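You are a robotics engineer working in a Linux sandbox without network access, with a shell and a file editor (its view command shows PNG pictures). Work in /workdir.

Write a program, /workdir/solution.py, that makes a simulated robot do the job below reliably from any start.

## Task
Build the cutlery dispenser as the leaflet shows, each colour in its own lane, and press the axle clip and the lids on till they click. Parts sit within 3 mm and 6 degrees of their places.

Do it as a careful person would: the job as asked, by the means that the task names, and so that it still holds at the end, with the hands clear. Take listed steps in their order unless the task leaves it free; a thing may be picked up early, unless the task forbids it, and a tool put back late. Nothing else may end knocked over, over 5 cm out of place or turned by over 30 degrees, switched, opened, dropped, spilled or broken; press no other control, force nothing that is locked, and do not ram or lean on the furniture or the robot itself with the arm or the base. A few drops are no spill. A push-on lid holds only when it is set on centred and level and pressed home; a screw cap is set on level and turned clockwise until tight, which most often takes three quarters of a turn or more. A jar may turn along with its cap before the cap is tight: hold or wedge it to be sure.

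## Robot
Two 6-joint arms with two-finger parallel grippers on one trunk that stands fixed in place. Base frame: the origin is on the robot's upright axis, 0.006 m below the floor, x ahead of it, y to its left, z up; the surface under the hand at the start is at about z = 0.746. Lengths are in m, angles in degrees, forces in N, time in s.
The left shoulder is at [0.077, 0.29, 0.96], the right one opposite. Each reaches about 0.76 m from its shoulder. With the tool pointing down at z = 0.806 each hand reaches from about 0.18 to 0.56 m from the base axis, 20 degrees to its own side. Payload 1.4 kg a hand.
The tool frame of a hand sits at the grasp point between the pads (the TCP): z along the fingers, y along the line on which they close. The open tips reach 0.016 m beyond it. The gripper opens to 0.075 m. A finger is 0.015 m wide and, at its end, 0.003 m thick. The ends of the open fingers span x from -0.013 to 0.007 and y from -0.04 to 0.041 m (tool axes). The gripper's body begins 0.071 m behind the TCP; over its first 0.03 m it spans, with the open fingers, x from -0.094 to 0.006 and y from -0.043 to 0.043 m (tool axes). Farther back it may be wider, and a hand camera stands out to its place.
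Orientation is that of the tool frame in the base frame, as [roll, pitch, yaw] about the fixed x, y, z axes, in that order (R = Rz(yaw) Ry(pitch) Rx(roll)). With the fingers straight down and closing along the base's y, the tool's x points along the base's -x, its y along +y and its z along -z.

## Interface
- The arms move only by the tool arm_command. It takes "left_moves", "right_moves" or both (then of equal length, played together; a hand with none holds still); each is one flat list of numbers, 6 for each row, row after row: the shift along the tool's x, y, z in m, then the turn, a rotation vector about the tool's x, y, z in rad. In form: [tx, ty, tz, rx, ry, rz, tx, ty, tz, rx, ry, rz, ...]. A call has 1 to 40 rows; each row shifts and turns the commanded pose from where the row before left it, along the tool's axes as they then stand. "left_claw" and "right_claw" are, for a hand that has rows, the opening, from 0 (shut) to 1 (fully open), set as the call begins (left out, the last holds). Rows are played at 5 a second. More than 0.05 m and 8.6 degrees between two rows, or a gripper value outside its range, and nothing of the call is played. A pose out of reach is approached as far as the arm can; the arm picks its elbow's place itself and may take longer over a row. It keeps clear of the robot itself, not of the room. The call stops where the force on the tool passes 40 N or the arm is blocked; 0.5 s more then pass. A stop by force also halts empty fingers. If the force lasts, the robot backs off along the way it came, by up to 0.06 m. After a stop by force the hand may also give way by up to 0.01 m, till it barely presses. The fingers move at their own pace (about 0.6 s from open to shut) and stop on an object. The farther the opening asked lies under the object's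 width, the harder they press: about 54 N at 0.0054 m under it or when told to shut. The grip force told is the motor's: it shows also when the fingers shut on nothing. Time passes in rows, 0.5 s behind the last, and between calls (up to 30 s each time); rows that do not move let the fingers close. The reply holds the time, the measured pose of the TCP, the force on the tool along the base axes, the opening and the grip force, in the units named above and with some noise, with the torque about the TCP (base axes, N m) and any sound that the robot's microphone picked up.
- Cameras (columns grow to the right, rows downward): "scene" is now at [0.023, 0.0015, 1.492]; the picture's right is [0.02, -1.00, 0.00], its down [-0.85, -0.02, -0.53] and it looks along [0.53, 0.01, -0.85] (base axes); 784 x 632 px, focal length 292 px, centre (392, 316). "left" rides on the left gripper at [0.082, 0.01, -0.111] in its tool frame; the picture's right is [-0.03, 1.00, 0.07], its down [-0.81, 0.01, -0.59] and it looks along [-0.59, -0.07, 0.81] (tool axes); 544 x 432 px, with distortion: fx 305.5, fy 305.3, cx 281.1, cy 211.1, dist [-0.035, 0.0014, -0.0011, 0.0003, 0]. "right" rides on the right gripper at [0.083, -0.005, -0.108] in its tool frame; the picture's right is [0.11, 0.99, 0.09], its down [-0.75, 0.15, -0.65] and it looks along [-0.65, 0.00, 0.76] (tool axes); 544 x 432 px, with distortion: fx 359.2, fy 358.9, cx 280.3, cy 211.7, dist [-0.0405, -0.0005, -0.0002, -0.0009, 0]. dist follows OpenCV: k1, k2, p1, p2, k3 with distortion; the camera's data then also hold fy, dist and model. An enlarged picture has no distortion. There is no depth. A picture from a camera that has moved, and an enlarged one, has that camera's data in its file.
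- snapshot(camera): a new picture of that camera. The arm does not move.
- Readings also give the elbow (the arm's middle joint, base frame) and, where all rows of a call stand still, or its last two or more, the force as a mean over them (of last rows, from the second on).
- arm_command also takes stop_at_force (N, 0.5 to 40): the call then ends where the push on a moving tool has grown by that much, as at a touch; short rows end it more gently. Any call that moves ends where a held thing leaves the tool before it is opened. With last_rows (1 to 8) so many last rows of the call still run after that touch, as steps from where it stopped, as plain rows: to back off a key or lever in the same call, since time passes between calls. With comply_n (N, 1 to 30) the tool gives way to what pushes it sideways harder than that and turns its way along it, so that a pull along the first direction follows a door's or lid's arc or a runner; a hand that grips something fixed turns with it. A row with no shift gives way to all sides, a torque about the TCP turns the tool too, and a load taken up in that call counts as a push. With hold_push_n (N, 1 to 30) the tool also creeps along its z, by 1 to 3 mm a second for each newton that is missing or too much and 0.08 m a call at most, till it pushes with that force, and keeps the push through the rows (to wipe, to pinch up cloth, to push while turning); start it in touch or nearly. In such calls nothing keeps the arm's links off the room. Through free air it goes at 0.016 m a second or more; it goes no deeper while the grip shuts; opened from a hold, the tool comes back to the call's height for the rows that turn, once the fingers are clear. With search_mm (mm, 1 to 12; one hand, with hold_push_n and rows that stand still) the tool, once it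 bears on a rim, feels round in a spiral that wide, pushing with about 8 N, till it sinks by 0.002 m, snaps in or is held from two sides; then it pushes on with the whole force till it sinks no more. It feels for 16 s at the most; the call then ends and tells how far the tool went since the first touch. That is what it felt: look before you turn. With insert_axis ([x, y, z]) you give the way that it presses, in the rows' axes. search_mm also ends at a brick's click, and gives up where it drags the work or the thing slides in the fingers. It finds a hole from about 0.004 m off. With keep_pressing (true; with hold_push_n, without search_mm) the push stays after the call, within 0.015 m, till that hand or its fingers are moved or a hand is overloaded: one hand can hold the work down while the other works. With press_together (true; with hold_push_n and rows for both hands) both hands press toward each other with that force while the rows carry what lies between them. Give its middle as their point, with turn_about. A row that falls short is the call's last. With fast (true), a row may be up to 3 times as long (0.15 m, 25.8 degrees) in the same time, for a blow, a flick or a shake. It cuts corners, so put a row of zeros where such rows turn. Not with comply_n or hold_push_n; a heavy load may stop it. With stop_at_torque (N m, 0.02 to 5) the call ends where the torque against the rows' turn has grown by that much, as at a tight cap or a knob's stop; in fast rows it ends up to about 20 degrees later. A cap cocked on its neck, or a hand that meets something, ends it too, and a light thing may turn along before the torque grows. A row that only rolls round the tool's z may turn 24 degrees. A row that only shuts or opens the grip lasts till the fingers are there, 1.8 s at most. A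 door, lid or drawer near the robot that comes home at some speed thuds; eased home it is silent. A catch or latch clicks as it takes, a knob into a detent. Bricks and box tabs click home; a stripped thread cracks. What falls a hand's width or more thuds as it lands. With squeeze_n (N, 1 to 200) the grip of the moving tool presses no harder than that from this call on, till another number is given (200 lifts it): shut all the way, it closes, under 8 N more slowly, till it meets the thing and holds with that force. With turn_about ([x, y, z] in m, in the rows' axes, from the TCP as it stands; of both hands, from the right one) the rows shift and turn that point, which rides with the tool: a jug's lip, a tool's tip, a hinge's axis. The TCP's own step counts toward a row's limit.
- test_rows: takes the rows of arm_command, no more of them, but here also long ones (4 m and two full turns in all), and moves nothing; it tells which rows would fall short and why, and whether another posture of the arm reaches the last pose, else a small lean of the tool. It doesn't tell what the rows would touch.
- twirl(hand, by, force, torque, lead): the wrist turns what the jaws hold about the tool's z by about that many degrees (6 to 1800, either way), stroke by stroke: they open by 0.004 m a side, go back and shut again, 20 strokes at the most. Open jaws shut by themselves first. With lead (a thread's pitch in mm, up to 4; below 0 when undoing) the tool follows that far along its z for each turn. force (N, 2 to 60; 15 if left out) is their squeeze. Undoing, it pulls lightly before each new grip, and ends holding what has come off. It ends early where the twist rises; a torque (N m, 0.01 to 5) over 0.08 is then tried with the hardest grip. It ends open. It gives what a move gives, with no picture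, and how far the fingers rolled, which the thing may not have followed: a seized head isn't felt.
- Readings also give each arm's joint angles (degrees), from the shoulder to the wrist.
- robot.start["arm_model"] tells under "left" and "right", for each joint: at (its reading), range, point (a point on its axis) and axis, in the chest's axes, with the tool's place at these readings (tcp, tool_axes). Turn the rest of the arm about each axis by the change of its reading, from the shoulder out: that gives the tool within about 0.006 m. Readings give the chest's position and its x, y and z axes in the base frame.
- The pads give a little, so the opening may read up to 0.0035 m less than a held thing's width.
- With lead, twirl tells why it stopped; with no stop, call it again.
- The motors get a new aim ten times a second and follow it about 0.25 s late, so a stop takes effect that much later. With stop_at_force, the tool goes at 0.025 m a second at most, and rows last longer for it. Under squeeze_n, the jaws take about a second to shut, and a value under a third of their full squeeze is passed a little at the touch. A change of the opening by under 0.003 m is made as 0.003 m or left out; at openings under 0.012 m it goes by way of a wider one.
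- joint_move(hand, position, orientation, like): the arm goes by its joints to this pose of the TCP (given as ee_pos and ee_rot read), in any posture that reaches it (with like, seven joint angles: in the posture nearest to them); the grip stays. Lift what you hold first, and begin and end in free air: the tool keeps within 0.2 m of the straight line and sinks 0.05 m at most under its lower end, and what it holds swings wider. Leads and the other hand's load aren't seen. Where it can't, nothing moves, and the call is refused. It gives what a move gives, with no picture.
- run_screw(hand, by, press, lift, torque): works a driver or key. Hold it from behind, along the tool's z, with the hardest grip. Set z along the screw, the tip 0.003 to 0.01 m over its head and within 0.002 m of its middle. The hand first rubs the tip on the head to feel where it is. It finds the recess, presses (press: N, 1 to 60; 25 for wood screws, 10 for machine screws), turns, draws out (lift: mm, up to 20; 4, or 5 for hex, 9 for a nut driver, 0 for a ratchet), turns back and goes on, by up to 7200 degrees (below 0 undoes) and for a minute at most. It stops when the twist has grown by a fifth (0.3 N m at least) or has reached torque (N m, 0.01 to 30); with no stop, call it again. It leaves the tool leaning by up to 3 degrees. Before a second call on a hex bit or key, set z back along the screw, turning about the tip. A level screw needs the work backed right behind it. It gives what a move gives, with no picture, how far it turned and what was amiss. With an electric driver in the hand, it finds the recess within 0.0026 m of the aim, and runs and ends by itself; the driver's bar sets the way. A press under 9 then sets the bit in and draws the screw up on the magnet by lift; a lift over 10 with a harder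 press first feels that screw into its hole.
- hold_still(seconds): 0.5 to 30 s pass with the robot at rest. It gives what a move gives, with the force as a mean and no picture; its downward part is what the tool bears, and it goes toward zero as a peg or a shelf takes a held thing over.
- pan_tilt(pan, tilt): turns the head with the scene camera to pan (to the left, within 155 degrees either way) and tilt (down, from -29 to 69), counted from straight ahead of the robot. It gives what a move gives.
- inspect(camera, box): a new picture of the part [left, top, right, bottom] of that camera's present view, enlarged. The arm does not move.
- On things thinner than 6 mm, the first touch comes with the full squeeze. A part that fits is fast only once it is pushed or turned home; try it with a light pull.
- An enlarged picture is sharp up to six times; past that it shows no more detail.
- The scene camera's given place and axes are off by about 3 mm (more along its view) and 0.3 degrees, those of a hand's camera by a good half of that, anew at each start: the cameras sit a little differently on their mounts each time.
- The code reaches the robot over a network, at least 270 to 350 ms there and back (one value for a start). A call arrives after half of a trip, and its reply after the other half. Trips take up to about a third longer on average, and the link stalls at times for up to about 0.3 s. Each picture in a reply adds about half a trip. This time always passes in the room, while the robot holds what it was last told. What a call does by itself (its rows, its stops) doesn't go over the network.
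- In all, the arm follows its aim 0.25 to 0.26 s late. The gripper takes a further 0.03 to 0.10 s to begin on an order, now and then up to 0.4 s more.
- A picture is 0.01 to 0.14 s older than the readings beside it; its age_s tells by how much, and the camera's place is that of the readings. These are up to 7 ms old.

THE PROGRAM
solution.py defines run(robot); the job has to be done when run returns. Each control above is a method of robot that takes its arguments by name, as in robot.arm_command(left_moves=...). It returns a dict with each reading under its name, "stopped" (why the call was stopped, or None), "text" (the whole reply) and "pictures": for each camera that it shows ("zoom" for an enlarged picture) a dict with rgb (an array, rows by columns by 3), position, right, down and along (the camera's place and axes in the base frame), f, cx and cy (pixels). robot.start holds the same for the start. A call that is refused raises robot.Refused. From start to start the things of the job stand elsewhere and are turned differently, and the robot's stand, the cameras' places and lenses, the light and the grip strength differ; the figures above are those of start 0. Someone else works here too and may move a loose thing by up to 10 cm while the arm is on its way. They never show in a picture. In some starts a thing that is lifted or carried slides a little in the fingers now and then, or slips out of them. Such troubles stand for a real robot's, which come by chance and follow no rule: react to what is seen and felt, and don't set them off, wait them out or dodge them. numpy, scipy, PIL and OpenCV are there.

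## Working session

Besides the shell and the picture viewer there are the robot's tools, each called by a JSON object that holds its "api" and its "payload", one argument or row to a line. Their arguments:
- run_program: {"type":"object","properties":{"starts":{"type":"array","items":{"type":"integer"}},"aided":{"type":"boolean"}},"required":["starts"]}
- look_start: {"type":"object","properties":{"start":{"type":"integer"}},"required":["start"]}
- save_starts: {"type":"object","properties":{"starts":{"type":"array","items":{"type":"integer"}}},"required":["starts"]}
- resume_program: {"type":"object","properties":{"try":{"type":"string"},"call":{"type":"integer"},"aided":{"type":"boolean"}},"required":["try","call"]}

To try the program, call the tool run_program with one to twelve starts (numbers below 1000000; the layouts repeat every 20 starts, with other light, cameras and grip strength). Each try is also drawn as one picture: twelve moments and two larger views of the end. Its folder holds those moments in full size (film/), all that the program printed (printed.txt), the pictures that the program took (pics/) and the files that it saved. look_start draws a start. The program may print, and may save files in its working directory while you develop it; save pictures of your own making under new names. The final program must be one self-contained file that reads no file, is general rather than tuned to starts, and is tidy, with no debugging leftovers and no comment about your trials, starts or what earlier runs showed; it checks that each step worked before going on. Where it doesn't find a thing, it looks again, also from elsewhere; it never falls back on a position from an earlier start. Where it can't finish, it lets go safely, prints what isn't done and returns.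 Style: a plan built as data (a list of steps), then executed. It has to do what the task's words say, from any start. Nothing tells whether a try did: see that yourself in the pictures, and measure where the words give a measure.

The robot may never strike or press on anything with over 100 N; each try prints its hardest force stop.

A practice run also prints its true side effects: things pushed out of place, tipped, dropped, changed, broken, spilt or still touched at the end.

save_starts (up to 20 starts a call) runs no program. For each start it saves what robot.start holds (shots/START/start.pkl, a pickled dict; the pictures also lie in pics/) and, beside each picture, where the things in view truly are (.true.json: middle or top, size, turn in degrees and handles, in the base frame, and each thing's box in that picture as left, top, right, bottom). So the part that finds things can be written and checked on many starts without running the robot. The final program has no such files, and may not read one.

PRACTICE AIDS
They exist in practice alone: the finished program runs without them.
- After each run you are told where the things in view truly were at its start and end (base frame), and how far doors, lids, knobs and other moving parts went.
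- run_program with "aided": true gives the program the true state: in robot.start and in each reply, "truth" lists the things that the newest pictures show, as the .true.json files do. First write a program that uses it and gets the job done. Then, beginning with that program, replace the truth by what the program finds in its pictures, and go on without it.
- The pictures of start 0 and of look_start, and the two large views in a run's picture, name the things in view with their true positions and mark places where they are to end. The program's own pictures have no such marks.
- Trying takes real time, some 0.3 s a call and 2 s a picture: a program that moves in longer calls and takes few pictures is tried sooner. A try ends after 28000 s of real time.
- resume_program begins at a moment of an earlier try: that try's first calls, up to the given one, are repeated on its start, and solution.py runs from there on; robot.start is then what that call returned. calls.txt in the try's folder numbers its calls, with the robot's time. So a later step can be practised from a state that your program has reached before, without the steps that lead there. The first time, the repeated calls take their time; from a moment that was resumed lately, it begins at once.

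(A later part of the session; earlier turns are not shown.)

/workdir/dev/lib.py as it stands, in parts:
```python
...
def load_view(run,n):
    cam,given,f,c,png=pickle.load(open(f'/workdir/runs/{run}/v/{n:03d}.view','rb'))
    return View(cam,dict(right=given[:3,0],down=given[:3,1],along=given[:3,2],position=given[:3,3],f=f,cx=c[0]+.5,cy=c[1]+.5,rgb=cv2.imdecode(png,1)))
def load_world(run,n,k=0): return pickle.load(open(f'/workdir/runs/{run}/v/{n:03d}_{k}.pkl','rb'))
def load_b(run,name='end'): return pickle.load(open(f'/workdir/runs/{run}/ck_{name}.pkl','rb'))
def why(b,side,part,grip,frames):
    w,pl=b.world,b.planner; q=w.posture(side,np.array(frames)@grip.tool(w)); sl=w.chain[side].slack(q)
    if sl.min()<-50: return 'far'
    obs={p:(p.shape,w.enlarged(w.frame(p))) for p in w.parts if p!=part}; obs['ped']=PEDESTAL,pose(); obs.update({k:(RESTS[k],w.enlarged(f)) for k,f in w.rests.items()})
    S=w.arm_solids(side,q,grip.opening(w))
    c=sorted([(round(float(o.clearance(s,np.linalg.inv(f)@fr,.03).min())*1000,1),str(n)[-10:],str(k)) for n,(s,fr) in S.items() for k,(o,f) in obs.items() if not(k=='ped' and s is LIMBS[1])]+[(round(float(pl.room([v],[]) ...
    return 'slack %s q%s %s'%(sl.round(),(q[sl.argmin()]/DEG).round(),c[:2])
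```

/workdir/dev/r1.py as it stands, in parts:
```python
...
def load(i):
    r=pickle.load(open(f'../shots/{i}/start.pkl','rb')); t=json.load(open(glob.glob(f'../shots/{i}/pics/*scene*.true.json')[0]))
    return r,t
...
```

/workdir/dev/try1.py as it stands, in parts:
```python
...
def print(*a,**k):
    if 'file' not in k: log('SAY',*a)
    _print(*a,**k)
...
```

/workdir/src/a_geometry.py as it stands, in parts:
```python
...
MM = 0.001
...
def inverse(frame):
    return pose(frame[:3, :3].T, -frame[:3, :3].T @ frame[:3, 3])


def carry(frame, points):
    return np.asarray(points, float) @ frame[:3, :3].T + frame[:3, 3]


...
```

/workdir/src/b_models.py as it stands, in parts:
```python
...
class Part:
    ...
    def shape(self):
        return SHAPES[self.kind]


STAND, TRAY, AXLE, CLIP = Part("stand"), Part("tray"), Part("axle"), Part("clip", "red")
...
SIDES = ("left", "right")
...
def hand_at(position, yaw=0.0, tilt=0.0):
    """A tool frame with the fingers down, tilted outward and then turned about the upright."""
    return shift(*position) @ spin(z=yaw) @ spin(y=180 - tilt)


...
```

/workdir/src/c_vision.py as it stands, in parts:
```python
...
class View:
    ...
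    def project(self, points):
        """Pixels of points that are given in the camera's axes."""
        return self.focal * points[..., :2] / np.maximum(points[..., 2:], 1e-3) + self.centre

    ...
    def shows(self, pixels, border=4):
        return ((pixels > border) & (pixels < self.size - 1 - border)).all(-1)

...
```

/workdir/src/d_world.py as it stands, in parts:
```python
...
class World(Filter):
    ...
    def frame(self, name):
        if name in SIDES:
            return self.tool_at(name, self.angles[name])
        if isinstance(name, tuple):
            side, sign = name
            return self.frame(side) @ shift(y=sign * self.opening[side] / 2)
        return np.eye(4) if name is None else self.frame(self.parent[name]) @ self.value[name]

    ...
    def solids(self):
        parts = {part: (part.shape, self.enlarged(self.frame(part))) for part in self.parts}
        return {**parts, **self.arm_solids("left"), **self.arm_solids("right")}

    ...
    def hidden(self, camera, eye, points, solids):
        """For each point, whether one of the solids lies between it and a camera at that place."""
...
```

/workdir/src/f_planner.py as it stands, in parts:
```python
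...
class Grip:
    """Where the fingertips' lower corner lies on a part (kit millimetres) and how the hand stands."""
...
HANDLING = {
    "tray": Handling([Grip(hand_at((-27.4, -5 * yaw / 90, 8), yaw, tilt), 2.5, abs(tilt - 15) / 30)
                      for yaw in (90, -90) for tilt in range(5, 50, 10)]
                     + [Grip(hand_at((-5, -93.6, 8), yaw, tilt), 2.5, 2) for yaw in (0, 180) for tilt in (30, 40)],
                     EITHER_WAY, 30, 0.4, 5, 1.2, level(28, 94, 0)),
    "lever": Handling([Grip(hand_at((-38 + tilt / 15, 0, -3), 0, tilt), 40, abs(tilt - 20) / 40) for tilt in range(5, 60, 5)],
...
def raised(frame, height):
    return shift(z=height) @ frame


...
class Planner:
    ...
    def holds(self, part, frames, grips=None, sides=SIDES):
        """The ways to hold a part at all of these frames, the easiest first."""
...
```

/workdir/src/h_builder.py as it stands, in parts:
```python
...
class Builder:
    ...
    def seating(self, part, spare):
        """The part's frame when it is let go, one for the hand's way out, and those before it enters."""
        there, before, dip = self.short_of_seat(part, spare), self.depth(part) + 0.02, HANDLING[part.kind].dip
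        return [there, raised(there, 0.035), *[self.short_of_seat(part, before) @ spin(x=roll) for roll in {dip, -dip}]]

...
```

{"api": "run_program", "payload": {
  "starts": [20,22,29,30],
  "aided": true
}}

```text
start 20: the program ran to its end; ended at 733 s after 350 calls; force stops 0; side effects: none; picture: runs/025_start20/film.png
truly, at the start (base frame, m): dispenser stand middle [0.579, -0.052, 0.784], turned -93.0 degrees; catch tray middle [0.344, -0.275, 0.765], turned 91.0 degrees; green lever middle [0.366, 0.265, 0.772], turned -90.0 degrees; green magazine middle [0.535, 0.403, 0.808], turned 76.0 degrees; orange lever middle [0.382, 0.351, 0.772], turned -120.0 degrees; orange magazine middle [0.533, 0.329, 0.808], turned -97.0 degrees; blue lever middle [0.39, 0.439, 0.772], turned -97.0 degrees; blue magazine middle [0.519, 0.236, 0.808], turned 73.0 degrees; lever axle middle [0.406, -0.303, 0.771], turned 0.0 degrees; green magazine lid middle [0.529, -0.303, 0.762], turned -98.0 degrees; orange magazine lid middle [0.522, -0.218, 0.762], turned -91.0 degrees; blue magazine lid middle [0.511, -0.371, 0.762], turned -95.0 degrees; axle clip middle [0.328, -0.403, 0.775], turned 96.0 degrees; axle board middle [0.467, -0.303, 0.759], turned -90.0 degrees; magazine board middle [0.483, 0.328, 0.755], turned -101.0 degrees
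truly, at the end (base frame, m): dispenser stand middle [0.579, -0.052, 0.784], turned -93.0 degrees; catch tray middle [0.471, -0.054, 0.764], turned 87.0 degrees; green lever middle [0.511, 0.006, 0.817], turned -93.0 degrees; green magazine middle [0.536, 0.405, 0.808], turned 75.0 degrees; orange lever middle [0.507, -0.057, 0.817], turned -93.0 degrees; orange magazine middle [0.533, 0.331, 0.808], turned -98.0 degrees; blue lever middle [0.504, -0.121, 0.817], turned -93.0 degrees; blue magazine middle [0.518, 0.238, 0.808], turned 73.0 degrees; lever axle middle [0.523, -0.058, 0.808], turned 176.0 degrees; green magazine lid middle [0.529, -0.303, 0.762], turned -98.0 degrees; orange magazine lid middle [0.523, -0.218, 0.762], turned -91.0 degrees; blue magazine lid middle [0.511, -0.371, 0.762], turned -95.0 degrees; axle clip middle [0.329, -0.403, 0.775], turned 96.0 degrees; magazine board middle [0.484, 0.331, 0.755], turned -101.0 degrees; axle board middle [0.467, -0.303, 0.759], turned -90.0 degrees
put in the orange lever: the left arm was stopped: out of reach
snap on the clip: the clip is not where it was
snap on the clip: the clip is not where it was
snap on the clip: the clip is not where it was
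snap on the clip: the clip is not where it was
snap on the clip: the clip is not where it was
snap on the clip: the clip is not where it was
Not done: snap on the clip; put in the blue magazine; put in the orange magazine; put in the green magazine; press on the green lid; press on the orange lid; press on the blue lid

start 22: the program ran to its end; ended at 1104 s after 563 calls; force stops 0; side effects: none; picture: runs/025_start22/film.png
truly, at the start (base frame, m): dispenser stand middle [0.554, 0.014, 0.772], turned -81.0 degrees; catch tray middle [0.342, -0.284, 0.752], turned 87.0 degrees; green lever middle [0.356, 0.379, 0.758], turned -100.0 degrees; green magazine middle [0.535, 0.222, 0.798], turned -60.0 degrees; orange lever middle [0.375, 0.195, 0.758], turned -84.0 degrees; orange magazine middle [0.517, 0.383, 0.798], turned -74.0 degrees; blue lever middle [0.365, 0.255, 0.758], turned -74.0 degrees; blue magazine middle [0.523, 0.303, 0.798], turned -70.0 degrees; lever axle middle [0.408, -0.317, 0.758], turned 177.0 degrees; green magazine lid middle [0.547, -0.323, 0.749], turned -84.0 degrees; orange magazine lid middle [0.536, -0.247, 0.749], turned 99.0 degrees; blue magazine lid middle [0.543, -0.415, 0.749], turned 89.0 degrees; axle clip middle [0.337, -0.405, 0.763], turned 97.0 degrees; axle board middle [0.474, -0.32, 0.746], turned -93.0 degrees; magazine board middle [0.479, 0.29, 0.74], turned -84.0 degrees
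truly, at the end (base frame, m): dispenser stand middle [0.554, 0.014, 0.772], turned -81.0 degrees; catch tray middle [0.439, -0.014, 0.751], turned 99.0 degrees; green lever middle [0.468, 0.06, 0.808], turned -81.0 degrees; green magazine middle [0.602, 0.081, 0.848], turned -81.0 degrees; orange lever middle [0.479, -0.008, 0.808], turned -81.0 degrees; orange magazine middle [0.613, 0.014, 0.848], turned -81.0 degrees; blue lever middle [0.489, -0.076, 0.808], turned -80.0 degrees; blue magazine middle [0.624, -0.054, 0.848], turned -81.0 degrees; lever axle middle [0.496, -0.005, 0.799], turned -171.0 degrees; green magazine lid middle [0.602, 0.081, 0.905], turned -81.0 degrees; orange magazine lid middle [0.613, 0.014, 0.905], turned 99.0 degrees; blue magazine lid middle [0.624, -0.054, 0.905], turned 99.0 degrees; axle clip middle [0.478, 0.108, 0.813], turned -82.0 degrees; axle board middle [0.474, -0.32, 0.746], turned -93.0 degrees; magazine board middle [0.479, 0.29, 0.74], turned -84.0 degrees
truly, parts that move: brown carton left bottom flap turns from 90 (shut) to 0 (open) degrees: 0 at the start, 0 to 0 on the way, 0 at the end; brown carton front bottom flap turns from 90 (shut) to 0 (open) degrees: 0 at the start, 0 to 0 on the way, 0 at the end
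The dispenser is built.

start 29: the program ran to its end; ended at 573 s after 311 calls; force stops 0; side effects: none; picture: runs/025_start29/film.png
truly, at the start (base frame, m): dispenser stand middle [0.576, 0.054, 0.791], turned -100.0 degrees; catch tray middle [0.36, -0.279, 0.77], turned 102.0 degrees; green lever middle [0.424, 0.333, 0.776], turned -94.0 degrees; green magazine middle [0.578, 0.418, 0.817], turned -99.0 degrees; orange lever middle [0.419, 0.262, 0.776], turned -72.0 degrees; orange magazine middle [0.567, 0.249, 0.817], turned 94.0 degrees; blue lever middle [0.408, 0.409, 0.776], turned -93.0 degrees; blue magazine middle [0.581, 0.333, 0.817], turned 89.0 degrees; lever axle middle [0.435, -0.291, 0.776], turned -170.0 degrees; green magazine lid middle [0.539, -0.18, 0.766], turned 96.0 degrees; orange magazine lid middle [0.577, -0.359, 0.766], turned 99.0 degrees; blue magazine lid middle [0.565, -0.28, 0.766], turned 95.0 degrees; axle clip middle [0.387, -0.415, 0.78], turned -80.0 degrees; axle board middle [0.502, -0.279, 0.763], turned -80.0 degrees; magazine board middle [0.52, 0.334, 0.757], turned -91.0 degrees
truly, at the end (base frame, m): dispenser stand middle [0.576, 0.054, 0.791], turned -100.0 degrees; catch tray middle [0.455, 0.064, 0.768], turned -100.0 degrees; green lever middle [0.507, 0.128, 0.828], turned -100.0 degrees; green magazine middle [0.578, 0.418, 0.817], turned -99.0 degrees; orange lever middle [0.495, 0.058, 0.828], turned -100.0 degrees; orange magazine middle [0.567, 0.249, 0.817], turned 94.0 degrees; blue lever middle [0.483, -0.013, 0.828], turned -100.0 degrees; blue magazine middle [0.581, 0.333, 0.817], turned 89.0 degrees; lever axle middle [0.514, 0.055, 0.818], turned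 170.0 degrees; green magazine lid middle [0.539, -0.18, 0.766], turned 96.0 degrees; orange magazine lid middle [0.577, -0.359, 0.766], turned 99.0 degrees; blue magazine lid middle [0.565, -0.28, 0.766], turned 95.0 degrees; axle clip middle [0.387, -0.415, 0.78], turned -80.0 degrees; magazine board middle [0.52, 0.334, 0.757], turned -91.0 degrees; axle board middle [0.502, -0.279, 0.763], turned -80.0 degrees
snap on the clip: no grip serves for the clip
snap on the clip: no grip serves for the clip
snap on the clip: no grip serves for the clip
snap on the clip: no grip serves for the clip
snap on the clip: no grip serves for the clip
snap on the clip: no grip serves for the clip
Not done: snap on the clip; put in the blue magazine; put in the orange magazine; put in the green magazine; press on the green lid; press on the orange lid; press on the blue lid

start 30: the program ran to its end; ended at 649 s after 343 calls; force stops 0; side effects: none; picture: runs/025_start30/film.png
truly, at the start (base frame, m): dispenser stand middle [0.601, 0.034, 0.785], turned -96.0 degrees; catch tray middle [0.341, -0.248, 0.766], turned 86.0 degrees; green lever middle [0.406, 0.406, 0.773], turned -89.0 degrees; green magazine middle [0.602, 0.337, 0.81], turned 83.0 degrees; orange lever middle [0.414, 0.303, 0.773], turned -94.0 degrees; orange magazine middle [0.6, 0.243, 0.81], turned -86.0 degrees; blue lever middle [0.416, 0.247, 0.773], turned -94.0 degrees; blue magazine middle [0.598, 0.395, 0.81], turned 83.0 degrees; lever axle middle [0.404, -0.278, 0.772], turned 178.0 degrees; green magazine lid middle [0.517, -0.286, 0.763], turned -103.0 degrees; orange magazine lid middle [0.528, -0.215, 0.763], turned -104.0 degrees; blue magazine lid middle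 [0.516, -0.369, 0.763], turned 90.0 degrees; axle clip middle [0.331, -0.361, 0.776], turned 91.0 degrees; axle board middle [0.467, -0.28, 0.76], turned -92.0 degrees; magazine board middle [0.53, 0.321, 0.756], turned -86.0 degrees
truly, at the end (base frame, m): dispenser stand middle [0.601, 0.034, 0.785], turned -96.0 degrees; catch tray middle [0.486, 0.036, 0.765], turned 84.0 degrees; green lever middle [0.533, 0.097, 0.82], turned -96.0 degrees; green magazine middle [0.603, 0.337, 0.81], turned 83.0 degrees; orange lever middle [0.526, 0.032, 0.82], turned -97.0 degrees; orange magazine middle [0.601, 0.243, 0.81], turned -86.0 degrees; blue lever middle [0.519, -0.033, 0.82], turned -96.0 degrees; blue magazine middle [0.599, 0.395, 0.81], turned 83.0 degrees; lever axle middle [0.543, 0.03, 0.811], turned 174.0 degrees; green magazine lid middle [0.517, -0.286, 0.763], turned -103.0 degrees; orange magazine lid middle [0.528, -0.215, 0.763], turned -104.0 degrees; blue magazine lid middle [0.516, -0.369, 0.763], turned 90.0 degrees; axle clip middle [0.331, -0.361, 0.776], turned 91.0 degrees; axle board middle [0.467, -0.28, 0.76], turned -92.0 degrees; magazine board middle [0.531, 0.32, 0.756], turned -86.0 degrees
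put in the tray: the tray is not in its place
snap on the clip: no grip serves for the clip
snap on the clip: no grip serves for the clip
snap on the clip: no grip serves for the clip
snap on the clip: no grip serves for the clip
snap on the clip: no grip serves for the clip
snap on the clip: no grip serves for the clip
Not done: snap on the clip; put in the blue magazine; put in the orange magazine; put in the green magazine; press on the green lid; press on the orange lid; press on the blue lid
```

```bash
cd /workdir; ./st 025
```

```text
== 025_start20
 81 tray; 142 lev; 212 lev; 295 TEXT ["left hand out of reach, approached as far as the arm can: row 1 (row 1: the arm can't take that po; 296 ! the left arm was stopped: out of reach; 370 lev; 443 axle; 611 clip; 628 ! the clip is not where it was; 648 ! the clip is not where it was; 668 ! the clip is not where it was; 687 ! the clip is not where it was; 707 ! the clip is not where it was; 726 ! the clip is not where it was; 733 ! snap on the clip; put in the blue magazine; put in the orange magazine; put in the green magazine; pres; 733 end;
== 025_start22
 73 tray; 130 lev; 207 lev; 288 lev; 376 axle; 504 clip; 580 mag; 665 mag; 756 mag; 837 lid; 925 lid;1008 lid;1104 SAY The dispenser is built.;1104 end;
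== 025_start29
 75 tray; 161 lev; 254 lev; 332 lev; 409 axle; 532 clip; 540 ! no grip serves for the clip; 540 ! no grip serves for the clip; 540 ! no grip serves for the clip; 540 ! no grip serves for the clip; 540 ! no grip serves for the clip; 540 ! no grip serves for the clip; 540 ! snap on the clip; put in the blue magazine; put in the orange magazine; put in the green magazine; pres; 540 end;
== 025_start30
 78 tray; 158 ! the tray is not in its place; 234 lev; 318 lev; 395 lev; 481 axle; 633 clip; 641 ! no grip serves for the clip; 641 ! no grip serves for the clip; 641 ! no grip serves for the clip; 641 ! no grip serves for the clip; 641 ! no grip serves for the clip; 641 ! no grip serves for the clip; 641 ! snap on the clip; put in the blue magazine; put in the orange magazine; put in the green magazine; pres; 641 end;
```

```bash
cd /workdir && cat > tmp/a.py <<'E'
exec(open('dev/lib.py').read())
def nm(h): return '%s%s%.0f%s(%.1f)'%(h.side[0],'W' if h.grip.width>10 else 'T',math.degrees(math.acos(-h.grip.corner[2,2])),'+' if h.likeness[0,0]>0 else '-',h.cost)
for r in ('025_start29','025_start30'):
    b=load_b(r,'end'); w=b.world; p=CLIP; pl=b.planner
    fr=[w.frame(p),raised(w.frame(p),.04)]
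    t=time.time();takes=pl.holds(p,fr,HANDLING['clip'].any_grips); puts=pl.holds(p,b.seating(p,0))
    print('takes',*map(nm,takes)); print('puts',*map(nm,puts))
    G=HANDLING['clip'].grips
    for g in (G[11],G[-1],Grip(hand_at((3,0,26),0,65),5.8,0),Grip(hand_at((4,0,26),0,75),5.8,0)):
        for s in SIDES: print(s,g.corner[:3,2],why(b,s,p,g,b.seating(p,0)))
E
python3 tmp/a.py; ./lg 025_start20 611 628; grep -B4 -m1 TEXT runs/025_start20/log.txt | cut -c1-300; ./lg 025_start30 140 158 mv
```

```text
takes rT0-(0.0) rT5-(0.1) rT10-(0.1) rT15-(0.2) rT20-(0.3) rT25-(0.3) rT30-(0.4) rT35-(0.4) rT40-(0.5) rT45-(0.6) rT50-(0.6) rT55-(0.7) rW0+(2.0) rW10+(2.1) rW20+(2.3) rW30+(2.4) rW40+(2.5) rW0-(3.7)
puts lT20+(0.3) lT25+(0.3) lT30+(0.4) lT35+(0.4) lT40+(0.5) lT15+(0.9) lT45+(1.0) lT50+(2.0) lT55+(2.8) lT10+(3.2) lW0+(5.6) lW20-(6.1) lW30-(6.2) lW10-(6.6) lW10+(7.4)
left [ 0.82  0.   -0.57] slack [54. 56. 56.] q[ 17.  26. 121. -22.  95.   4.] [(3.4, "', 'palm')", 'orange magazine'), (3.5, "left', -1)", 'stand')]
right [ 0.82  0.   -0.57] far
left [ 0.    0.64 -0.77] far
right [ 0.    0.64 -0.77] far
left [ 0.91  0.   -0.42] slack [44. 46. 46.] q[ 17.  28. 131. -43.  96.   4.] [(-2.7, "', 'palm')", 'orange magazine'), (0.0, "'left', 1)", 'orange magazine')]
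right [ 0.91  0.   -0.42] far
left [ 0.97  0.   -0.26] slack [23. 32. 31.] q[ 17.  34. 137. -65.  97.   2.] [(-2.7, "', 'palm')", 'orange magazine'), (0.2, "'left', 1)", 'orange magazine')]
right [ 0.97  0.   -0.26] slack [17. 15. 15.] q[ 58.  73.  35.  15. 151.  34.] [(-2.7, "', 'palm')", 'orange magazine'), (0.1, "right', 1)", 'orange magazine')]
takes rT0-(0.0) rT5-(0.1) rT10-(0.1) rT15-(0.2) rT20-(0.3) rW0+(2.0) rW0-(2.0) rT25-(2.1) rW10+(2.1) rW10-(2.1) rW20+(2.3) rW30+(2.4) rW40+(2.5) rW20-(3.2)
puts lT30+(0.4) lT35+(0.4) lT25+(0.5) lT40+(0.5) lT45+(0.6) lT50+(0.6) lT55+(0.7) lT20+(1.4) lT15+(7.6)
left [ 0.82  0.   -0.57] slack [63. 65. 65.] q[ 20.  33. 112. -17.  99.   8.] [(3.5, "left', -1)", 'stand'), (11.5, "left', -1)", 'green lever')]
right [ 0.82  0.   -0.57] far
left [ 0.    0.64 -0.77] far
right [ 0.    0.64 -0.77] far
left [ 0.91  0.   -0.42] slack [50. 55. 55.] q[ 21.  34. 121. -38. 101.   7.] [(3.5, "left', -1)", 'stand'), (8.9, "left', -1)", 'green lever')]
right [ 0.91  0.   -0.42] slack [27. 23. 24.] q[ 51.  66.  43.  20. 137.  34.] [(3.5, "ight', -1)", 'stand'), (9.0, "ight', -1)", 'green lever')]
left [ 0.97  0.   -0.26] slack [29. 36. 36.] q[ 21.  39. 127. -59. 102.   4.] [(2.1, "left', -1)", 'green lever'), (3.3, 'eft camera', 'table')]
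right [ 0.97  0.   -0.26] slack [35. 35. 35.] q[ 53.  67.  60. -11. 143.  24.] [(2.1, "ight', -1)", 'green lever'), (3.5, "ight', -1)", 'stand')]
 611 mv r 5 F [0 0 -1] 
 611 find_again axle
 611 fit #115 stand 0.82 (s0.81/1486 r0.85/538) d0.8 a0.1, green lev 0.85, orange le 0.85
 611 fit #115 axle 0.79 (s0.72/39 r0.79/29) d1.3 a0.4
 611 fit #115 axle 0.79 (s0.74/40 r0.79/29) d1.4 a0.8
 611 SEATED axle True [-1 -0.1 -0.8 0.1 0.2 -0.4] true [-2 -0.6 -0.3 0 -0.4 -1]
 611 CHECKPOINT snap_on_clip call 293
 611 snap_on clip
 611 fetch clip
 611 take_stock
 618 mv r 19 F [2 -1 1] 
 618 grasp clip right 2.5 grip([0 -1 26] z[0 0.64 -0.77] c5.0)
 626 mv r 18 F [0 -1 1] 
 626 fit #118 blue lid 0.69 (r0.74/50) d1.0 a0.1
 626 fit #118 clip 0.52 (r0.52/63) d0.9 a0.3
 628 mv r 2 F [0 -1 0] 
 628 fit #119 blue lid 0.66 (r0.72/54) d0.5 a0.1
 628 fit #119 clip 0.47 (r0.48/64) d0.0 a0.0
 628 SAY snap on the clip: the clip is not where it was
 628 recover
 628 withdraw left
 628 withdraw right
 628 snap_on clip
 628 fetch clip
 628 take_stock
 291     fit #70 orange le 0.77 (r0.61/18 l0.86/62) d0.2 a0.2
 291     fit #70 orange le 0.74 (r0.54/19 l0.87/61) d2.9 a3.4
 291    watch [-0.5  0.6 -0.8  0.3  0.1 -0.1] sd [0.5 0.5 0.6 0.4 0.8 0.7]
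 291   let_go left stand
 295     TEXT ["left hand out of reach, approached as far as the arm can: row 1 (row 1: the arm can't take that pose from this posture; short by 0.0 m and 3.0 degrees)"] None
 142 centre right tray
 142 fit #40 stand 0.82 (s0.88/200 r0.78/388 l0.81/270) d0.2 a0.0
 142 fit #40 tray 0.84 (s0.86/58 r0.87/108 l0.81/111) d0.4 a0.5
 142 fit #40 tray 0.84 (s0.85/59 r0.86/108 l0.83/111) d0.5 a0.7
 142 watch [2.5 4.4 4 1.6 -0.4 0.2] sd [0.3 0.4 0.3 0.2 0.3 0.1]
 146 fit #43 stand 0.83 (s0.88/206 r0.82/390 l0.81/269) d0.2 a0.0
 146 fit #43 tray 0.85 (s0.86/59 r0.87/108 l0.83/111) d0.3 a0.2
 146 fit #43 tray 0.85 (s0.87/59 r0.88/107 l0.83/111) d0.4 a0.2
 146 watch [2.5 4.4 4.2 1.7 -0.4 0.2] sd [0.3 0.3 0.3 0.2 0.2 0.1]
 150 fit #46 stand 0.84 (s0.88/204 r0.82/389 l0.81/272) d0.1 a0.0
 150 fit #46 tray 0.85 (s0.87/59 r0.88/108 l0.83/111) d0.0 a0.1
 150 fit #46 tray 0.85 (s0.87/59 r0.88/107 l0.83/111) d0.1 a0.1
 150 watch [2.4 4.4 4.2 1.7 -0.4 0.2] sd [0.3 0.3 0.3 0.2 0.2 0.1]
 154 let_go right stand
 156 fingers (np.float64(0.014487389417491392),) 0.0141 0.0
 156 check right tray
 158 find_again tray
 158 fit #49 stand 0.82 (s0.87/269 r0.82/575 l0.80/324) d0.1 a0.0
 158 fit #49 tray 0.82 (s0.81/98 r0.86/112 l0.83/118) d0.8 a0.8
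 158 fit #49 tray 0.82 (s0.81/98 r0.87/111 l0.83/117) d0.9 a1.1
 158 SEATED tray False [2 3.9 3.3 1.9 0.4 0] true [2.2 3.8 4 0 0 0]
 158 SAY put in the tray: the tray is not in its place
 158 recover
 158 withdraw left
 158 withdraw right
```

```bash
cd /workdir && ./vp 025_start20 118 clip red 30; ./lg 025_start30 112 156 'fit|settled'; grep -n 'arm_command' runs/025_start20/calls.txt | awk -F'[ :]+' '{print}' | sed -n '/ 29[0-6]\./p' | cut -c1-400; E=1 ./lg 025_start20 284 296 fit
```

```text
{Part(kind='clip', colour='red'): np.float64(0.5211917684616132)}
 112 mv r 30 F [-6 -3 0] [0.1 -0.5 19.7 -0.2 0.2 -0.1]
 112 post_lookout right tray 0.0000
 117 mv l 16 F [2 -2 0] 
 117 watch [-1.4 0.9 12.9 0.2 1.2 0.3] sd [0.4 0.4 0.4 0.2 0.4 0.2]
 121 mv r 1 F [5 3 -1] [0.3 1 8.1 0 -0.1 0.2]
 121 watch [1.6 -1.5 5.6 -0.2 -0.1 0] sd [0.3 0.4 0.3 0.2 0.3 0.2]
 125 mv r 2 F [4 3 -2] [-1.3 -1.6 5.4 0 0.5 -0.2]
 127 mv r 2 F [3 1 -2] [0.2 0.7 8.1 0.5 0.2 -0.1]
 127 watch [0.2 0.5 7.6 0.4 0.2 -0.2] sd [0.3 0.4 0.3 0.2 0.3 0.2]
 131 mv r 2 T0 F [0 -1 2] [0.4 0.9 5.3 0.5 0.1 -0.1]
 132 mv r 2 T0 F [-2 -2 3] [1 1.8 3.4 0.5 -0.2 0.3]
 132 slide_in right tray 0.0000
 134 mv r 2 T0 F [-2 -1 2] [1.2 2 3 0.6 -0.1 0.2]
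 136 mv r 2 T0 F [0 -1 4] [1.3 2.8 1.9 0.8 -0.2 -0.1]
 137 mv r 2 T0 F [-3 -2 3] [1.3 2.7 1.8 0.8 -0.2 0.1]
 139 mv r 2 T0 F [-2 -1 4] [1.2 2.7 1.8 0.8 -0.2 0.1]
 141 mv r 2 T1 F [-5 -3 5] [1.5 2.3 1.8 0.7 -0.2 0.1]
 142 mv r 2 T2 F [-2 -3 4] [0.2 2.9 1.4 0.8 0 0.2]
 142 centre right tray
 142 watch [2.5 4.4 4 1.6 -0.4 0.2] sd [0.3 0.4 0.3 0.2 0.3 0.1]
 146 mv r 2 T0 F [-4 -3 2] [2.8 4 4.4 1.5 -0.4 0.1]
 146 watch [2.5 4.4 4.2 1.7 -0.4 0.2] sd [0.3 0.3 0.3 0.2 0.2 0.1]
 150 mv r 2 T0 F [-2 -3 3] [2.3 4.5 4.1 1.7 -0.3 0.2]
 150 watch [2.4 4.4 4.2 1.7 -0.4 0.2] sd [0.3 0.3 0.3 0.2 0.2 0.1]
 154 mv r 2 T0 F [-2 -2 2] [2.3 4.3 4 1.7 -0.3 0.2]
 154 let_go right stand
 156 fingers (np.float64(0.014487389417491392),) 0.0141 0.0
 156 check right tray
142:142 291.4 s arm_command
145:145 294.7 s arm_command
 286 mv l 2 T0 err [0 -0.6 -0.9 1.4 0.6 0.1] F [0 0 0] [-3.9 1.1 6.4 4.2 1.3 0.2]
 288 mv l 2 T0 err [0.1 -0.2 0 -0.6 -0.6 -0.3] F [1 -3 -1] [-3 -1.5 12.7 3 1 0.3]
 290 mv l 2 T0 err [0.1 -1 0.3 -0.2 0.1 0.3] F [-2 1 1] [-1.8 -0.8 2.6 3.8 1.4 -0.3]
 290 slide_in left orange lever 0.0000
 291 mv l 3 T0 err [-0.1 0.2 0 -0.3 -0.2 0] F [3 -4 0] [-0.9 -0.2 -0.3 0.2 0 -0.1]
 291 centre left orange lever
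 291 watch [-0.5 0.6 -0.8 0.3 0.1 -0.1] sd [0.5 0.5 0.6 0.4 0.8 0.7]
 291 let_go left stand
 295 TEXT ["left hand out of reach, approached as far as the arm can: row 1 (row 1: the arm can't take that pose from this posture; short by 0.0 m and 3.0 degrees)"] None
 296 SAY put in the orange lever: the left arm was stopped: out of reach
 296 recover
 296 withdraw left
```

View /workdir/tmp/m.jpg

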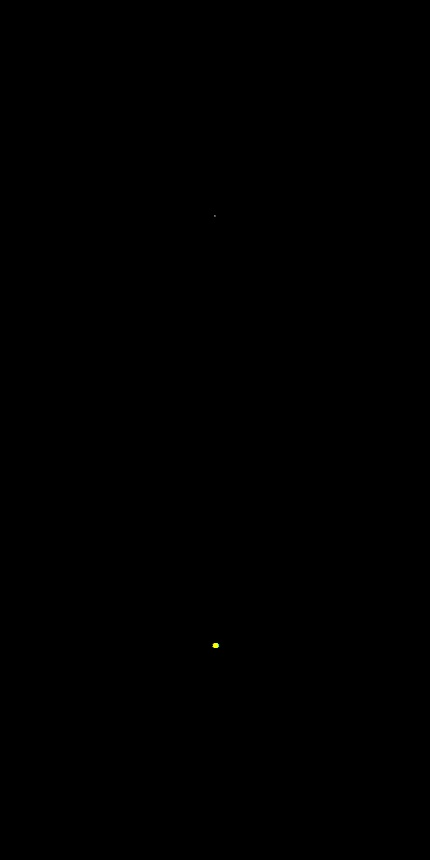

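```bash
cd /workdir && ./vp 025_start20 118 clip red; python3 - <<'E'
import pickle,numpy as np
np.set_printoptions(precision=1,suppress=True)
M=pickle.load(open('/workdir/runs/025_start20/moves.pkl','rb'))
L=[m for m in M if m[0]=='left']
for m in L[22:50]:
    if m[6][2]<1.0: print(len(m[4]),np.degrees(m[5]),np.degrees(m[6]))
E
sed -n '/def fit/,$p' src/d_world.py
```

```text
{Part(kind='clip', colour='red'): np.float64(0.5211917684616132)}
    def fit(self, views, names, keep=True):
        """Lays these things' models on some pictures. Returns, for each that shows, how well it matches."""
        before, size = self.value, len(self.covariance)
        sightings = self._sightings(views, names)
        if not sightings:
            return {}
        variances, axes = np.linalg.eigh(self.covariance)
        step = search(sightings, axes * np.sqrt(np.abs(variances)), self.rng)
        for widths in ((4, 3), (2.5, 1.5), (1, 0.5)):
            self.value, centre = self.stepped(before, step), step
            sightings = self._sightings(views, names)
            for seen in sightings:
                seen.outline.find_edges(int(4 + 2 * widths[0]))
            for width in widths:
                information, pull, votes = np.zeros((size, size)), np.zeros(size), {}
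                for seen in sightings:
                    weight, drag, score = seen.outline.evidence(seen.rates @ (step - centre), width)
                    votes[seen.name] = votes.get(seen.name, 0) + math.sqrt(len(seen.outline)) * np.array([score, 1])
                    if score > 0.35:
                        information += seen.rates.T @ weight @ seen.rates
                        pull += seen.rates.T @ drag
                narrowed = np.linalg.solve(np.eye(size) + self.covariance @ information, self.covariance)
                step = narrowed @ (pull + information @ centre)
        scores = {name: total / count for name, (total, count) in votes.items()}
        self.value = before
        if keep and scores and max(scores.values()) > self.GOOD_MATCH:
            self.value, self.covariance = self.stepped(before, step), (narrowed + narrowed.T) / 2
        return scores

    def share_in_view(self, view, part):
        to_camera = inverse(self.frame(f"{view.camera} camera")) @ self.frame(part)
        return view.shows(view.project(carry(to_camera, part.shape.probes * self.scale))).mean()

    def unclaimed_tint(self, view, part):
        """The part's colour in the picture, less what other known parts account for."""
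        tint = view.tint(part.colour).copy()
        if part == TRAY:
            tint *= view.hsv[2] > 0.6 * np.percentile(view.hsv[2], 90)
        to_camera = inverse(self.frame(f"{view.camera} camera"))
        for known in self.parts:
            if known != part and known.colour == part.colour and known != STAND:
                corners = view.project(carry(to_camera @ self.frame(known), known.shape.corners * self.scale))
                hull = cv2.convexHull(np.rint(corners).astype(np.int32))
                cv2.polylines(cv2.fillConvexPoly(tint, hull, 0), [hull], True, 0, 3)
        return tint

    def spot(self, view, part, lying, sigmas):
        """Seeks a part all over the table. Returns the likely frames, each with how well it matches."""
        finds, eye = [], self.frame(f"{view.camera} camera")
        for frame in scan(view, eye, part, lying, self.scale, self.unclaimed_tint(view, part), self.rng):
            self.place(part, frame, sigmas)
            if not self.overlaps(part) and carry(frame, part.shape.middle)[0] < WORK_AREA[:, 0].max() - 0.07:
                finds.append((self.fit([view], [part], keep=False).get(part, 0) * self.share_in_view(view, part), frame))
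        self.forget(part)
        return finds


FOUND = spreads((3, 3, 0.8), (0.4, 0.4, 3))
FALLEN = spreads(5, 4)
NUDGED = spreads((6, 6, 0.3), (0.2, 0.2, 4))
SLID = spreads((5, 0.4, 5), (0.7, 8, 0.7))
```

View /workdir/tmp/m.jpg

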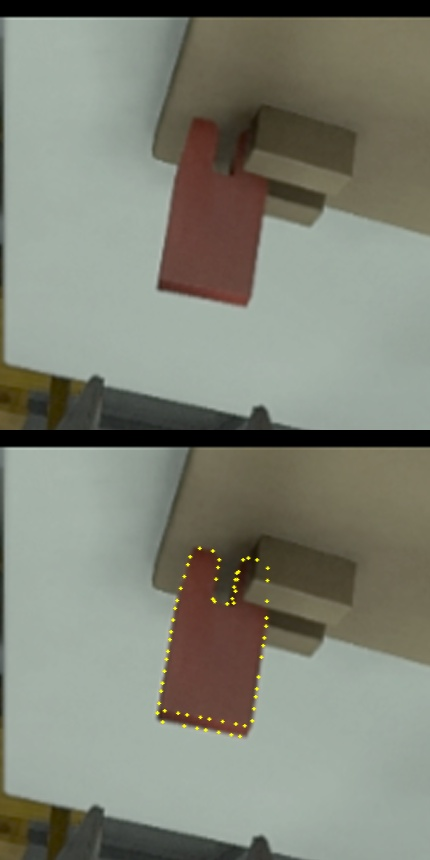

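```bash
cd /workdir && sed -n '1,/^class Sighting/p' src/c_vision.py | sed -n '4,200p'
```

```text
HUES = {"green": (135, 38, 0.30), "orange": (25, 17, 0.55), "blue": (213, 24, 0.45), "red": (352, 15, 0.40)}
DIRECTIONS = 8
WORK_AREA = box((0.24, 0.8), (-0.64, 0.64), (0.73, 0.86))


def ramp(values, low, high):
    return np.clip((values - low) / (high - low), 0, 1)


def camera_frame(picture):
    return from_axes([picture["right"], picture["down"], picture["along"]], picture["position"])


class View:
    """A picture without distortion, with the maps of colour and edges that are made from it."""

    def __init__(self, camera, picture):
        self.camera = camera
        self.given = camera_frame(picture)
        self.focal = float(picture["f"])
        self.centre = np.array([picture["cx"], picture["cy"]], float) - 0.5
        self.rgb = np.ascontiguousarray(picture["rgb"], np.uint8)
        if picture.get("dist") is not None:
            lens = np.array([[self.focal, 0, self.centre[0]], [0, picture["fy"], self.centre[1]], [0, 0, 1]])
            plain = lens.copy()
            plain[1, 1] = self.focal
            self.rgb = cv2.undistort(self.rgb, lens, np.array(picture["dist"], float), None, plain)
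        self.size = np.array(self.rgb.shape[1::-1])
        smooth = cv2.GaussianBlur(self.rgb.astype(np.float32), (0, 0), 0.8)
        self.tone = np.sqrt(smooth + 4)
        self.hsv = cv2.split(cv2.cvtColor(smooth, cv2.COLOR_RGB2HSV))
        self._tints = {}

    def project(self, points):
        """Pixels of points that are given in the camera's axes."""
        return self.focal * points[..., :2] / np.maximum(points[..., 2:], 1e-3) + self.centre

    def rays(self, pixels):
        pixels = np.asarray(pixels, float)
        return np.concatenate([(pixels - self.centre) / self.focal, np.ones(pixels.shape[:-1] + (1,))], -1)

    def shows(self, pixels, border=4):
        return ((pixels > border) & (pixels < self.size - 1 - border)).all(-1)

    def tint(self, colour):
        """How well each pixel has that colour, from 0 to 1; "plain" is none of the strong colours."""
        if colour not in self._tints:
            hue, saturation, value = self.hsv
            if colour == "plain":
                match = 1 - ramp(saturation, 0.45, 0.65) * ramp(value * saturation, 25, 45)
            else:
                middle, width, least = HUES[colour]
                off = np.abs(hue - middle)
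                match = (ramp(np.minimum(off, 360 - off), width + 6, width - 4)
                         * ramp(saturation, least - 0.08, least + 0.08) * ramp(value * saturation, 6, 16))
            self._tints[colour] = match.astype(np.float32)
        return self._tints[colour]

    def edges(self):
        """The edge pixels and the way that each of them faces."""
        dx, dy = (cv2.Sobel(self.tone, cv2.CV_32F, *order, scale=25) for order in ((1, 0), (0, 1)))
        on_edge = cv2.Canny(dx.astype(np.int16), dy.astype(np.int16), 18, 36, L2gradient=True) > 0
        sine, cosine = (cv2.blur(term.sum(2), (3, 3))[on_edge] for term in (2 * dx * dy, dx * dx - dy * dy))
        return np.argwhere(on_edge)[:, ::-1], np.arctan2(sine, cosine) / 2

    def reaches(self):
        """For each of some directions, how far each pixel is from an edge that faces that way."""
        pixels, facing = self.edges
        blanks = np.ones((DIRECTIONS, *self.rgb.shape[:2]), np.uint8)
        for index, blank in enumerate(blanks):
            like = np.abs((facing / math.pi * DIRECTIONS - index + DIRECTIONS / 2) % DIRECTIONS - DIRECTIONS / 2) < 0.9
            blank[pixels[like, 1], pixels[like, 0]] = 0
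        return np.array([cv2.distanceTransform(blank, cv2.DIST_L2, 3) for blank in blanks])


def read_at(image, pixels):
    grid = pixels.reshape(len(pixels), -1, 2).astype(np.float32)
    values = cv2.remap(image, grid, None, cv2.INTER_LINEAR, borderMode=cv2.BORDER_REPLICATE)
    return values.reshape(pixels.shape[:-1] + image.shape[2:])


class Outline:
    """The edge points of one shape that a view should show, and how they move with the shape."""

    def __init__(self, view, eye, shape, frame, scale, colour, hidden, pitch=5.0):
        self.view, self.colour = view, colour
        to_camera = inverse(eye) @ frame
        local = carry(to_camera, shape.points * scale)
        pixels = view.project(local)
        run = view.project(local + shape.tangents @ to_camera[:3, :3].T * shape.spacing * scale) - pixels
        length = np.linalg.norm(run, axis=1)
        own_eye = carry(inverse(frame), eye[:3, 3]) / scale
        facing = np.einsum("nkj,nj->nk", shape.normals, unit(own_eye - shape.points))
        rim = facing[:, 0] * facing[:, 1] < 0
        chosen = np.flatnonzero((local[:, 2] > 0.03) & view.shows(pixels) & (shape.rank < length / pitch)
                                & (facing.max(1) >= 0) & (rim | ~shape.smooth))
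        chosen = chosen[~shape.hides(own_eye, shape.points[chosen], -0.05 * MM)]
        chosen = chosen[~hidden(carry(frame, shape.points[chosen] * scale))]
        self.chosen, self.edge = chosen, shape.edge[chosen]
        self.pixels, self.along = pixels[chosen], unit(run[chosen])
        self.across = self.along[:, ::-1] * [1, -1]
        local = local[chosen]
        self.pixel_size = local[:, 2] / view.focal
        axes = eye[:3, :3].T
        by_shift = (axes[:2] - (local[:, :2] / local[:, 2:])[:, :, None] * axes[2]) / self.pixel_size[:, None, None]
        points = self.points = carry(eye, local)
        by_scale = by_shift @ (points - frame[:3, 3])[:, :, None]
        self.motion = np.concatenate([by_shift, np.cross(points[:, None], by_shift), by_scale], axis=2)
        outward = np.einsum("nij,nj->ni", by_shift, shape.normals[chosen].sum(1) @ frame[:3, :3].T)
        self.across[(outward * self.across).sum(1) < 0] *= -1
        self.rim = rim[chosen]
        self.bar = shape.shaft[chosen] * scale / self.pixel_size
        self.slope = np.einsum("ni,nij->nj", self.across, self.motion)
        self.offsets = self.strengths = None
        # Short edges and those of a rare direction, like the ends of a rod, count for more.
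        directions = self.across.T @ self.across / max(len(chosen), 1) + 0.05 * np.eye(2)
        self.worth = np.sqrt((self.across @ np.linalg.inv(directions) * self.across).sum(1) * shape.emphasis[chosen])

    def __len__(self):
        return len(self.chosen)

    def find_edges(self, reach):
        """Notes the likeliest edges of the picture on a line across each point."""
        steps = np.arange(-reach - 3, reach + 4)
        line = self.pixels[:, None] + steps[:, None] * self.across[:, None]
        contrast = self._contrast(line, slice(None), (-2, 0, 2))
        if self.bar.any():
            contrast[self.bar > 0] = self._bar_contrast(line, self.bar > 0)
        before, here, after = contrast[:, 1:-3], contrast[:, 2:-2], contrast[:, 3:-1]
        strongest = cv2.dilate(contrast, np.ones((1, 7), np.uint8))[:, 2:-2]
        strength = ((here >= before) & (here > after)) * ramp(here, 0.12, 0.6) * ramp(here / (strongest + 1e-6), 0.2, 0.7)
        tint = read_at(self.view.tint(self.colour), line)
        inner, outer = tint[:, 1:-5], tint[:, 5:-1]
        strength *= 0.05 + 0.95 * np.where(self.rim[:, None], np.maximum(inner, tint[:, :-6]), np.maximum(inner, outer))
        offsets = steps[3:-3] + 0.5 * (before - after) / np.minimum(before - 2 * here + after, -1e-6)
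        best = np.argsort(-strength * (1 - 0.5 * np.abs(steps[3:-3]) / reach), axis=1)[:, :4]
        self.offsets = np.clip(np.take_along_axis(offsets, best, 1), -reach - 1, reach + 1)
        self.strengths = np.take_along_axis(strength, best, 1)

    def _contrast(self, line, which, sideways, inward=0.0):
        line = line[which] - np.reshape(inward, (-1, 1, 1)) * self.across[which, None]
        profile = np.mean([read_at(self.view.tone, line + k * self.along[which, None]) for k in sideways], axis=0)
        return np.linalg.norm(profile[:, 2:] - profile[:, :-2], axis=2)

    def _bar_contrast(self, line, which):
        """A shiny rod's outline is faint: it shows as a streaked band of known width on calm ground."""
        width = self.bar[which]

        def streaks(*depths):
            return np.mean([np.tanh(self._contrast(line, which, range(-6, 7, 3), depth) / 0.7) for depth in depths], axis=0)

        borders, inside = streaks(0, width), streaks(*np.outer(np.linspace(0.1, 0.9, 7), width))
        return np.maximum(0.4 * borders + inside - 0.8 * streaks(-3.5, -2.5, width + 2.5, width + 3.5) - 0.3, 0)

    def blur(self):
        """How far, in pixels, a true edge may lie from the model's."""
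        return np.hypot(0.7, 0.25 * MM / self.pixel_size)

    def match(self, expected, spread):
        """For each point: where its edge lies, and how sure it is that there is one."""
        width = np.hypot(self.blur(), spread)[:, None]
        votes = self.strengths * np.exp(-0.5 * ((self.offsets - np.reshape(expected, (-1, 1))) / width) ** 2)
        best = votes.argmax(1)[:, None]
        vote = np.take_along_axis(votes, best, 1)[:, 0]
        return np.take_along_axis(self.offsets, best, 1)[:, 0], vote / (vote + 0.12)

    def evidence(self, motion, spread):
        """What the edges tell of the shape's motion and growth: information, its pull, and the match."""
        offsets, sureness = self.match(self.slope @ motion, spread)
        weighted = self.slope.T * (0.3 * sureness / (self.blur() ** 2 + spread ** 2))
        information = weighted @ self.slope
        # However many points agree, model and lens leave some doubt about the whole.
        middle = self.points.mean(0)
        floor = math.hypot(0.12 * MM, 0.25 * np.median(self.pixel_size))
        extent = np.linalg.norm(self.points - middle, axis=1).mean()
        root = np.diag([1.0] * 6 + [1.5 * floor / extent])
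        root[:6, :6] = twists(shift(*middle)) * np.repeat([floor, floor / extent], 3)
        softening = np.linalg.inv(np.eye(7) + information @ root @ root.T)
        return softening @ information, softening @ weighted @ offsets, np.average(sureness, weights=self.worth)


@dataclass
class Sighting:
```

```bash
cd /workdir && cat > dev/hue.py <<'E'
exec(open('/workdir/dev/lib.py').read())
# colour statistics inside each coloured part's visible faces
import collections
S=collections.defaultdict(list); BG=[]
for run in sys.argv[1:]:
  for f in sorted(glob.glob(f'/workdir/runs/{run}/v/*_1.pkl'))[::2]:
    n=int(f[-9:-6]); v=load_view(run,n); _,w=load_world(run,n,1); eye=w.frame(v.camera+' camera'); sol=w.solids()
    for p in w.parts:
        if p.colour=='plain' or p.kind=='magazine': continue
        pts=carry(w.frame(p),(p.shape.probes*.6+(p.shape.middle if p.kind!='clip' else np.array([0,0,.03]))*.4)*w.scale) if p.kind!='lever' else carry(w.frame(p),np.random.uniform((-42,-16,4),(-38,16,22),(30,3))*MM*w.scale)
        loc=carry(inverse(eye),pts); px=v.project(loc); ok=(loc[:,2]>.05)&v.shows(px)&~w.hidden(v.camera,eye,pts,{k:s for k,s in sol.items() if k!=p})
        if ok.mean()>.8 and loc[:,2].mean()/v.focal<.001:
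            i=px[ok].round().astype(int); h,s,val=[c[i[:,1],i[:,0]] for c in v.hsv]
            S[run[-2:],p.colour,v.camera[0]].append((np.median((h+90)%360-90),np.median(s),np.median(val)))
    h,s,val=v.hsv; m=(val>50)&(((h+30)%360)<44); BG.append((run[-2:],v.camera[0],(m&(s>.25)&(s<.4)).mean()))
for k in sorted(S):
    if k[1] in('red','orange'): a=np.array(S[k]); print(*k,len(a),'h',np.percentile(a[:,0],[0,50,100]).round(),'s',np.percentile(a[:,1],[0,15,50]))
print(sorted(BG,key=lambda b:-b[2])[:4])
E
python3 dev/hue.py 025_start20 025_start22 025_start29 025_start30; python3 - <<'E'
exec(open('/workdir/dev/lib.py').read())
v=load_view('025_start20',118); _,w=load_world('025_start20',118,1)
px=v.project(carry(inverse(w.frame('right camera'))@w.frame(CLIP),np.array([[0,0,.03],[0,0,.02],[0,.03,-.01],[-.04,0,0]]))).astype(int); print([c[px[:,1],px[:,0]] for c in v.hsv])
E
```

```text
20 orange l 2 h [30. 30. 30.] s [0.87 0.87 0.87]
20 orange r 7 h [32. 33. 34.] s [0.65 0.66 0.77]
20 red r 7 h [ 9. 10. 10.] s [0.61 0.61 0.64]
22 orange l 1 h [27. 27. 27.] s [0.63 0.63 0.63]
22 orange r 7 h [22. 24. 29.] s [0.49 0.58 0.64]
22 orange s 6 h [22. 23. 29.] s [0.61 0.61 0.61]
22 red r 2 h [-6. -5. -4.] s [0.67 0.68 0.72]
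22 red s 5 h [-4. -3. -3.] s [0.6  0.61 0.62]
29 orange l 2 h [23. 23. 24.] s [0.77 0.77 0.78]
29 orange r 1 h [26. 26. 26.] s [0.75 0.75 0.75]
30 orange l 3 h [25. 26. 28.] s [0.76 0.76 0.76]
30 orange r 2 h [32. 33. 33.] s [0.87 0.87 0.88]
30 orange s 1 h [32. 32. 32.] s [0.73 0.73 0.73]
[('22', 'l', np.float64(0.011731515522875817)), ('22', 'l', np.float64(0.0025190631808278867)), ('29', 'r', np.float64(0.0014297385620915032)), ('29', 'r', np.float64(0.0010552832244008715))]
[array([ 9.53,  9.96, 11.21, 47.67], dtype=float32), array([0.61, 0.64, 0.66, 0.36], dtype=float32), array([56.49, 52.25, 46.53, 64.76], dtype=float32)]
```

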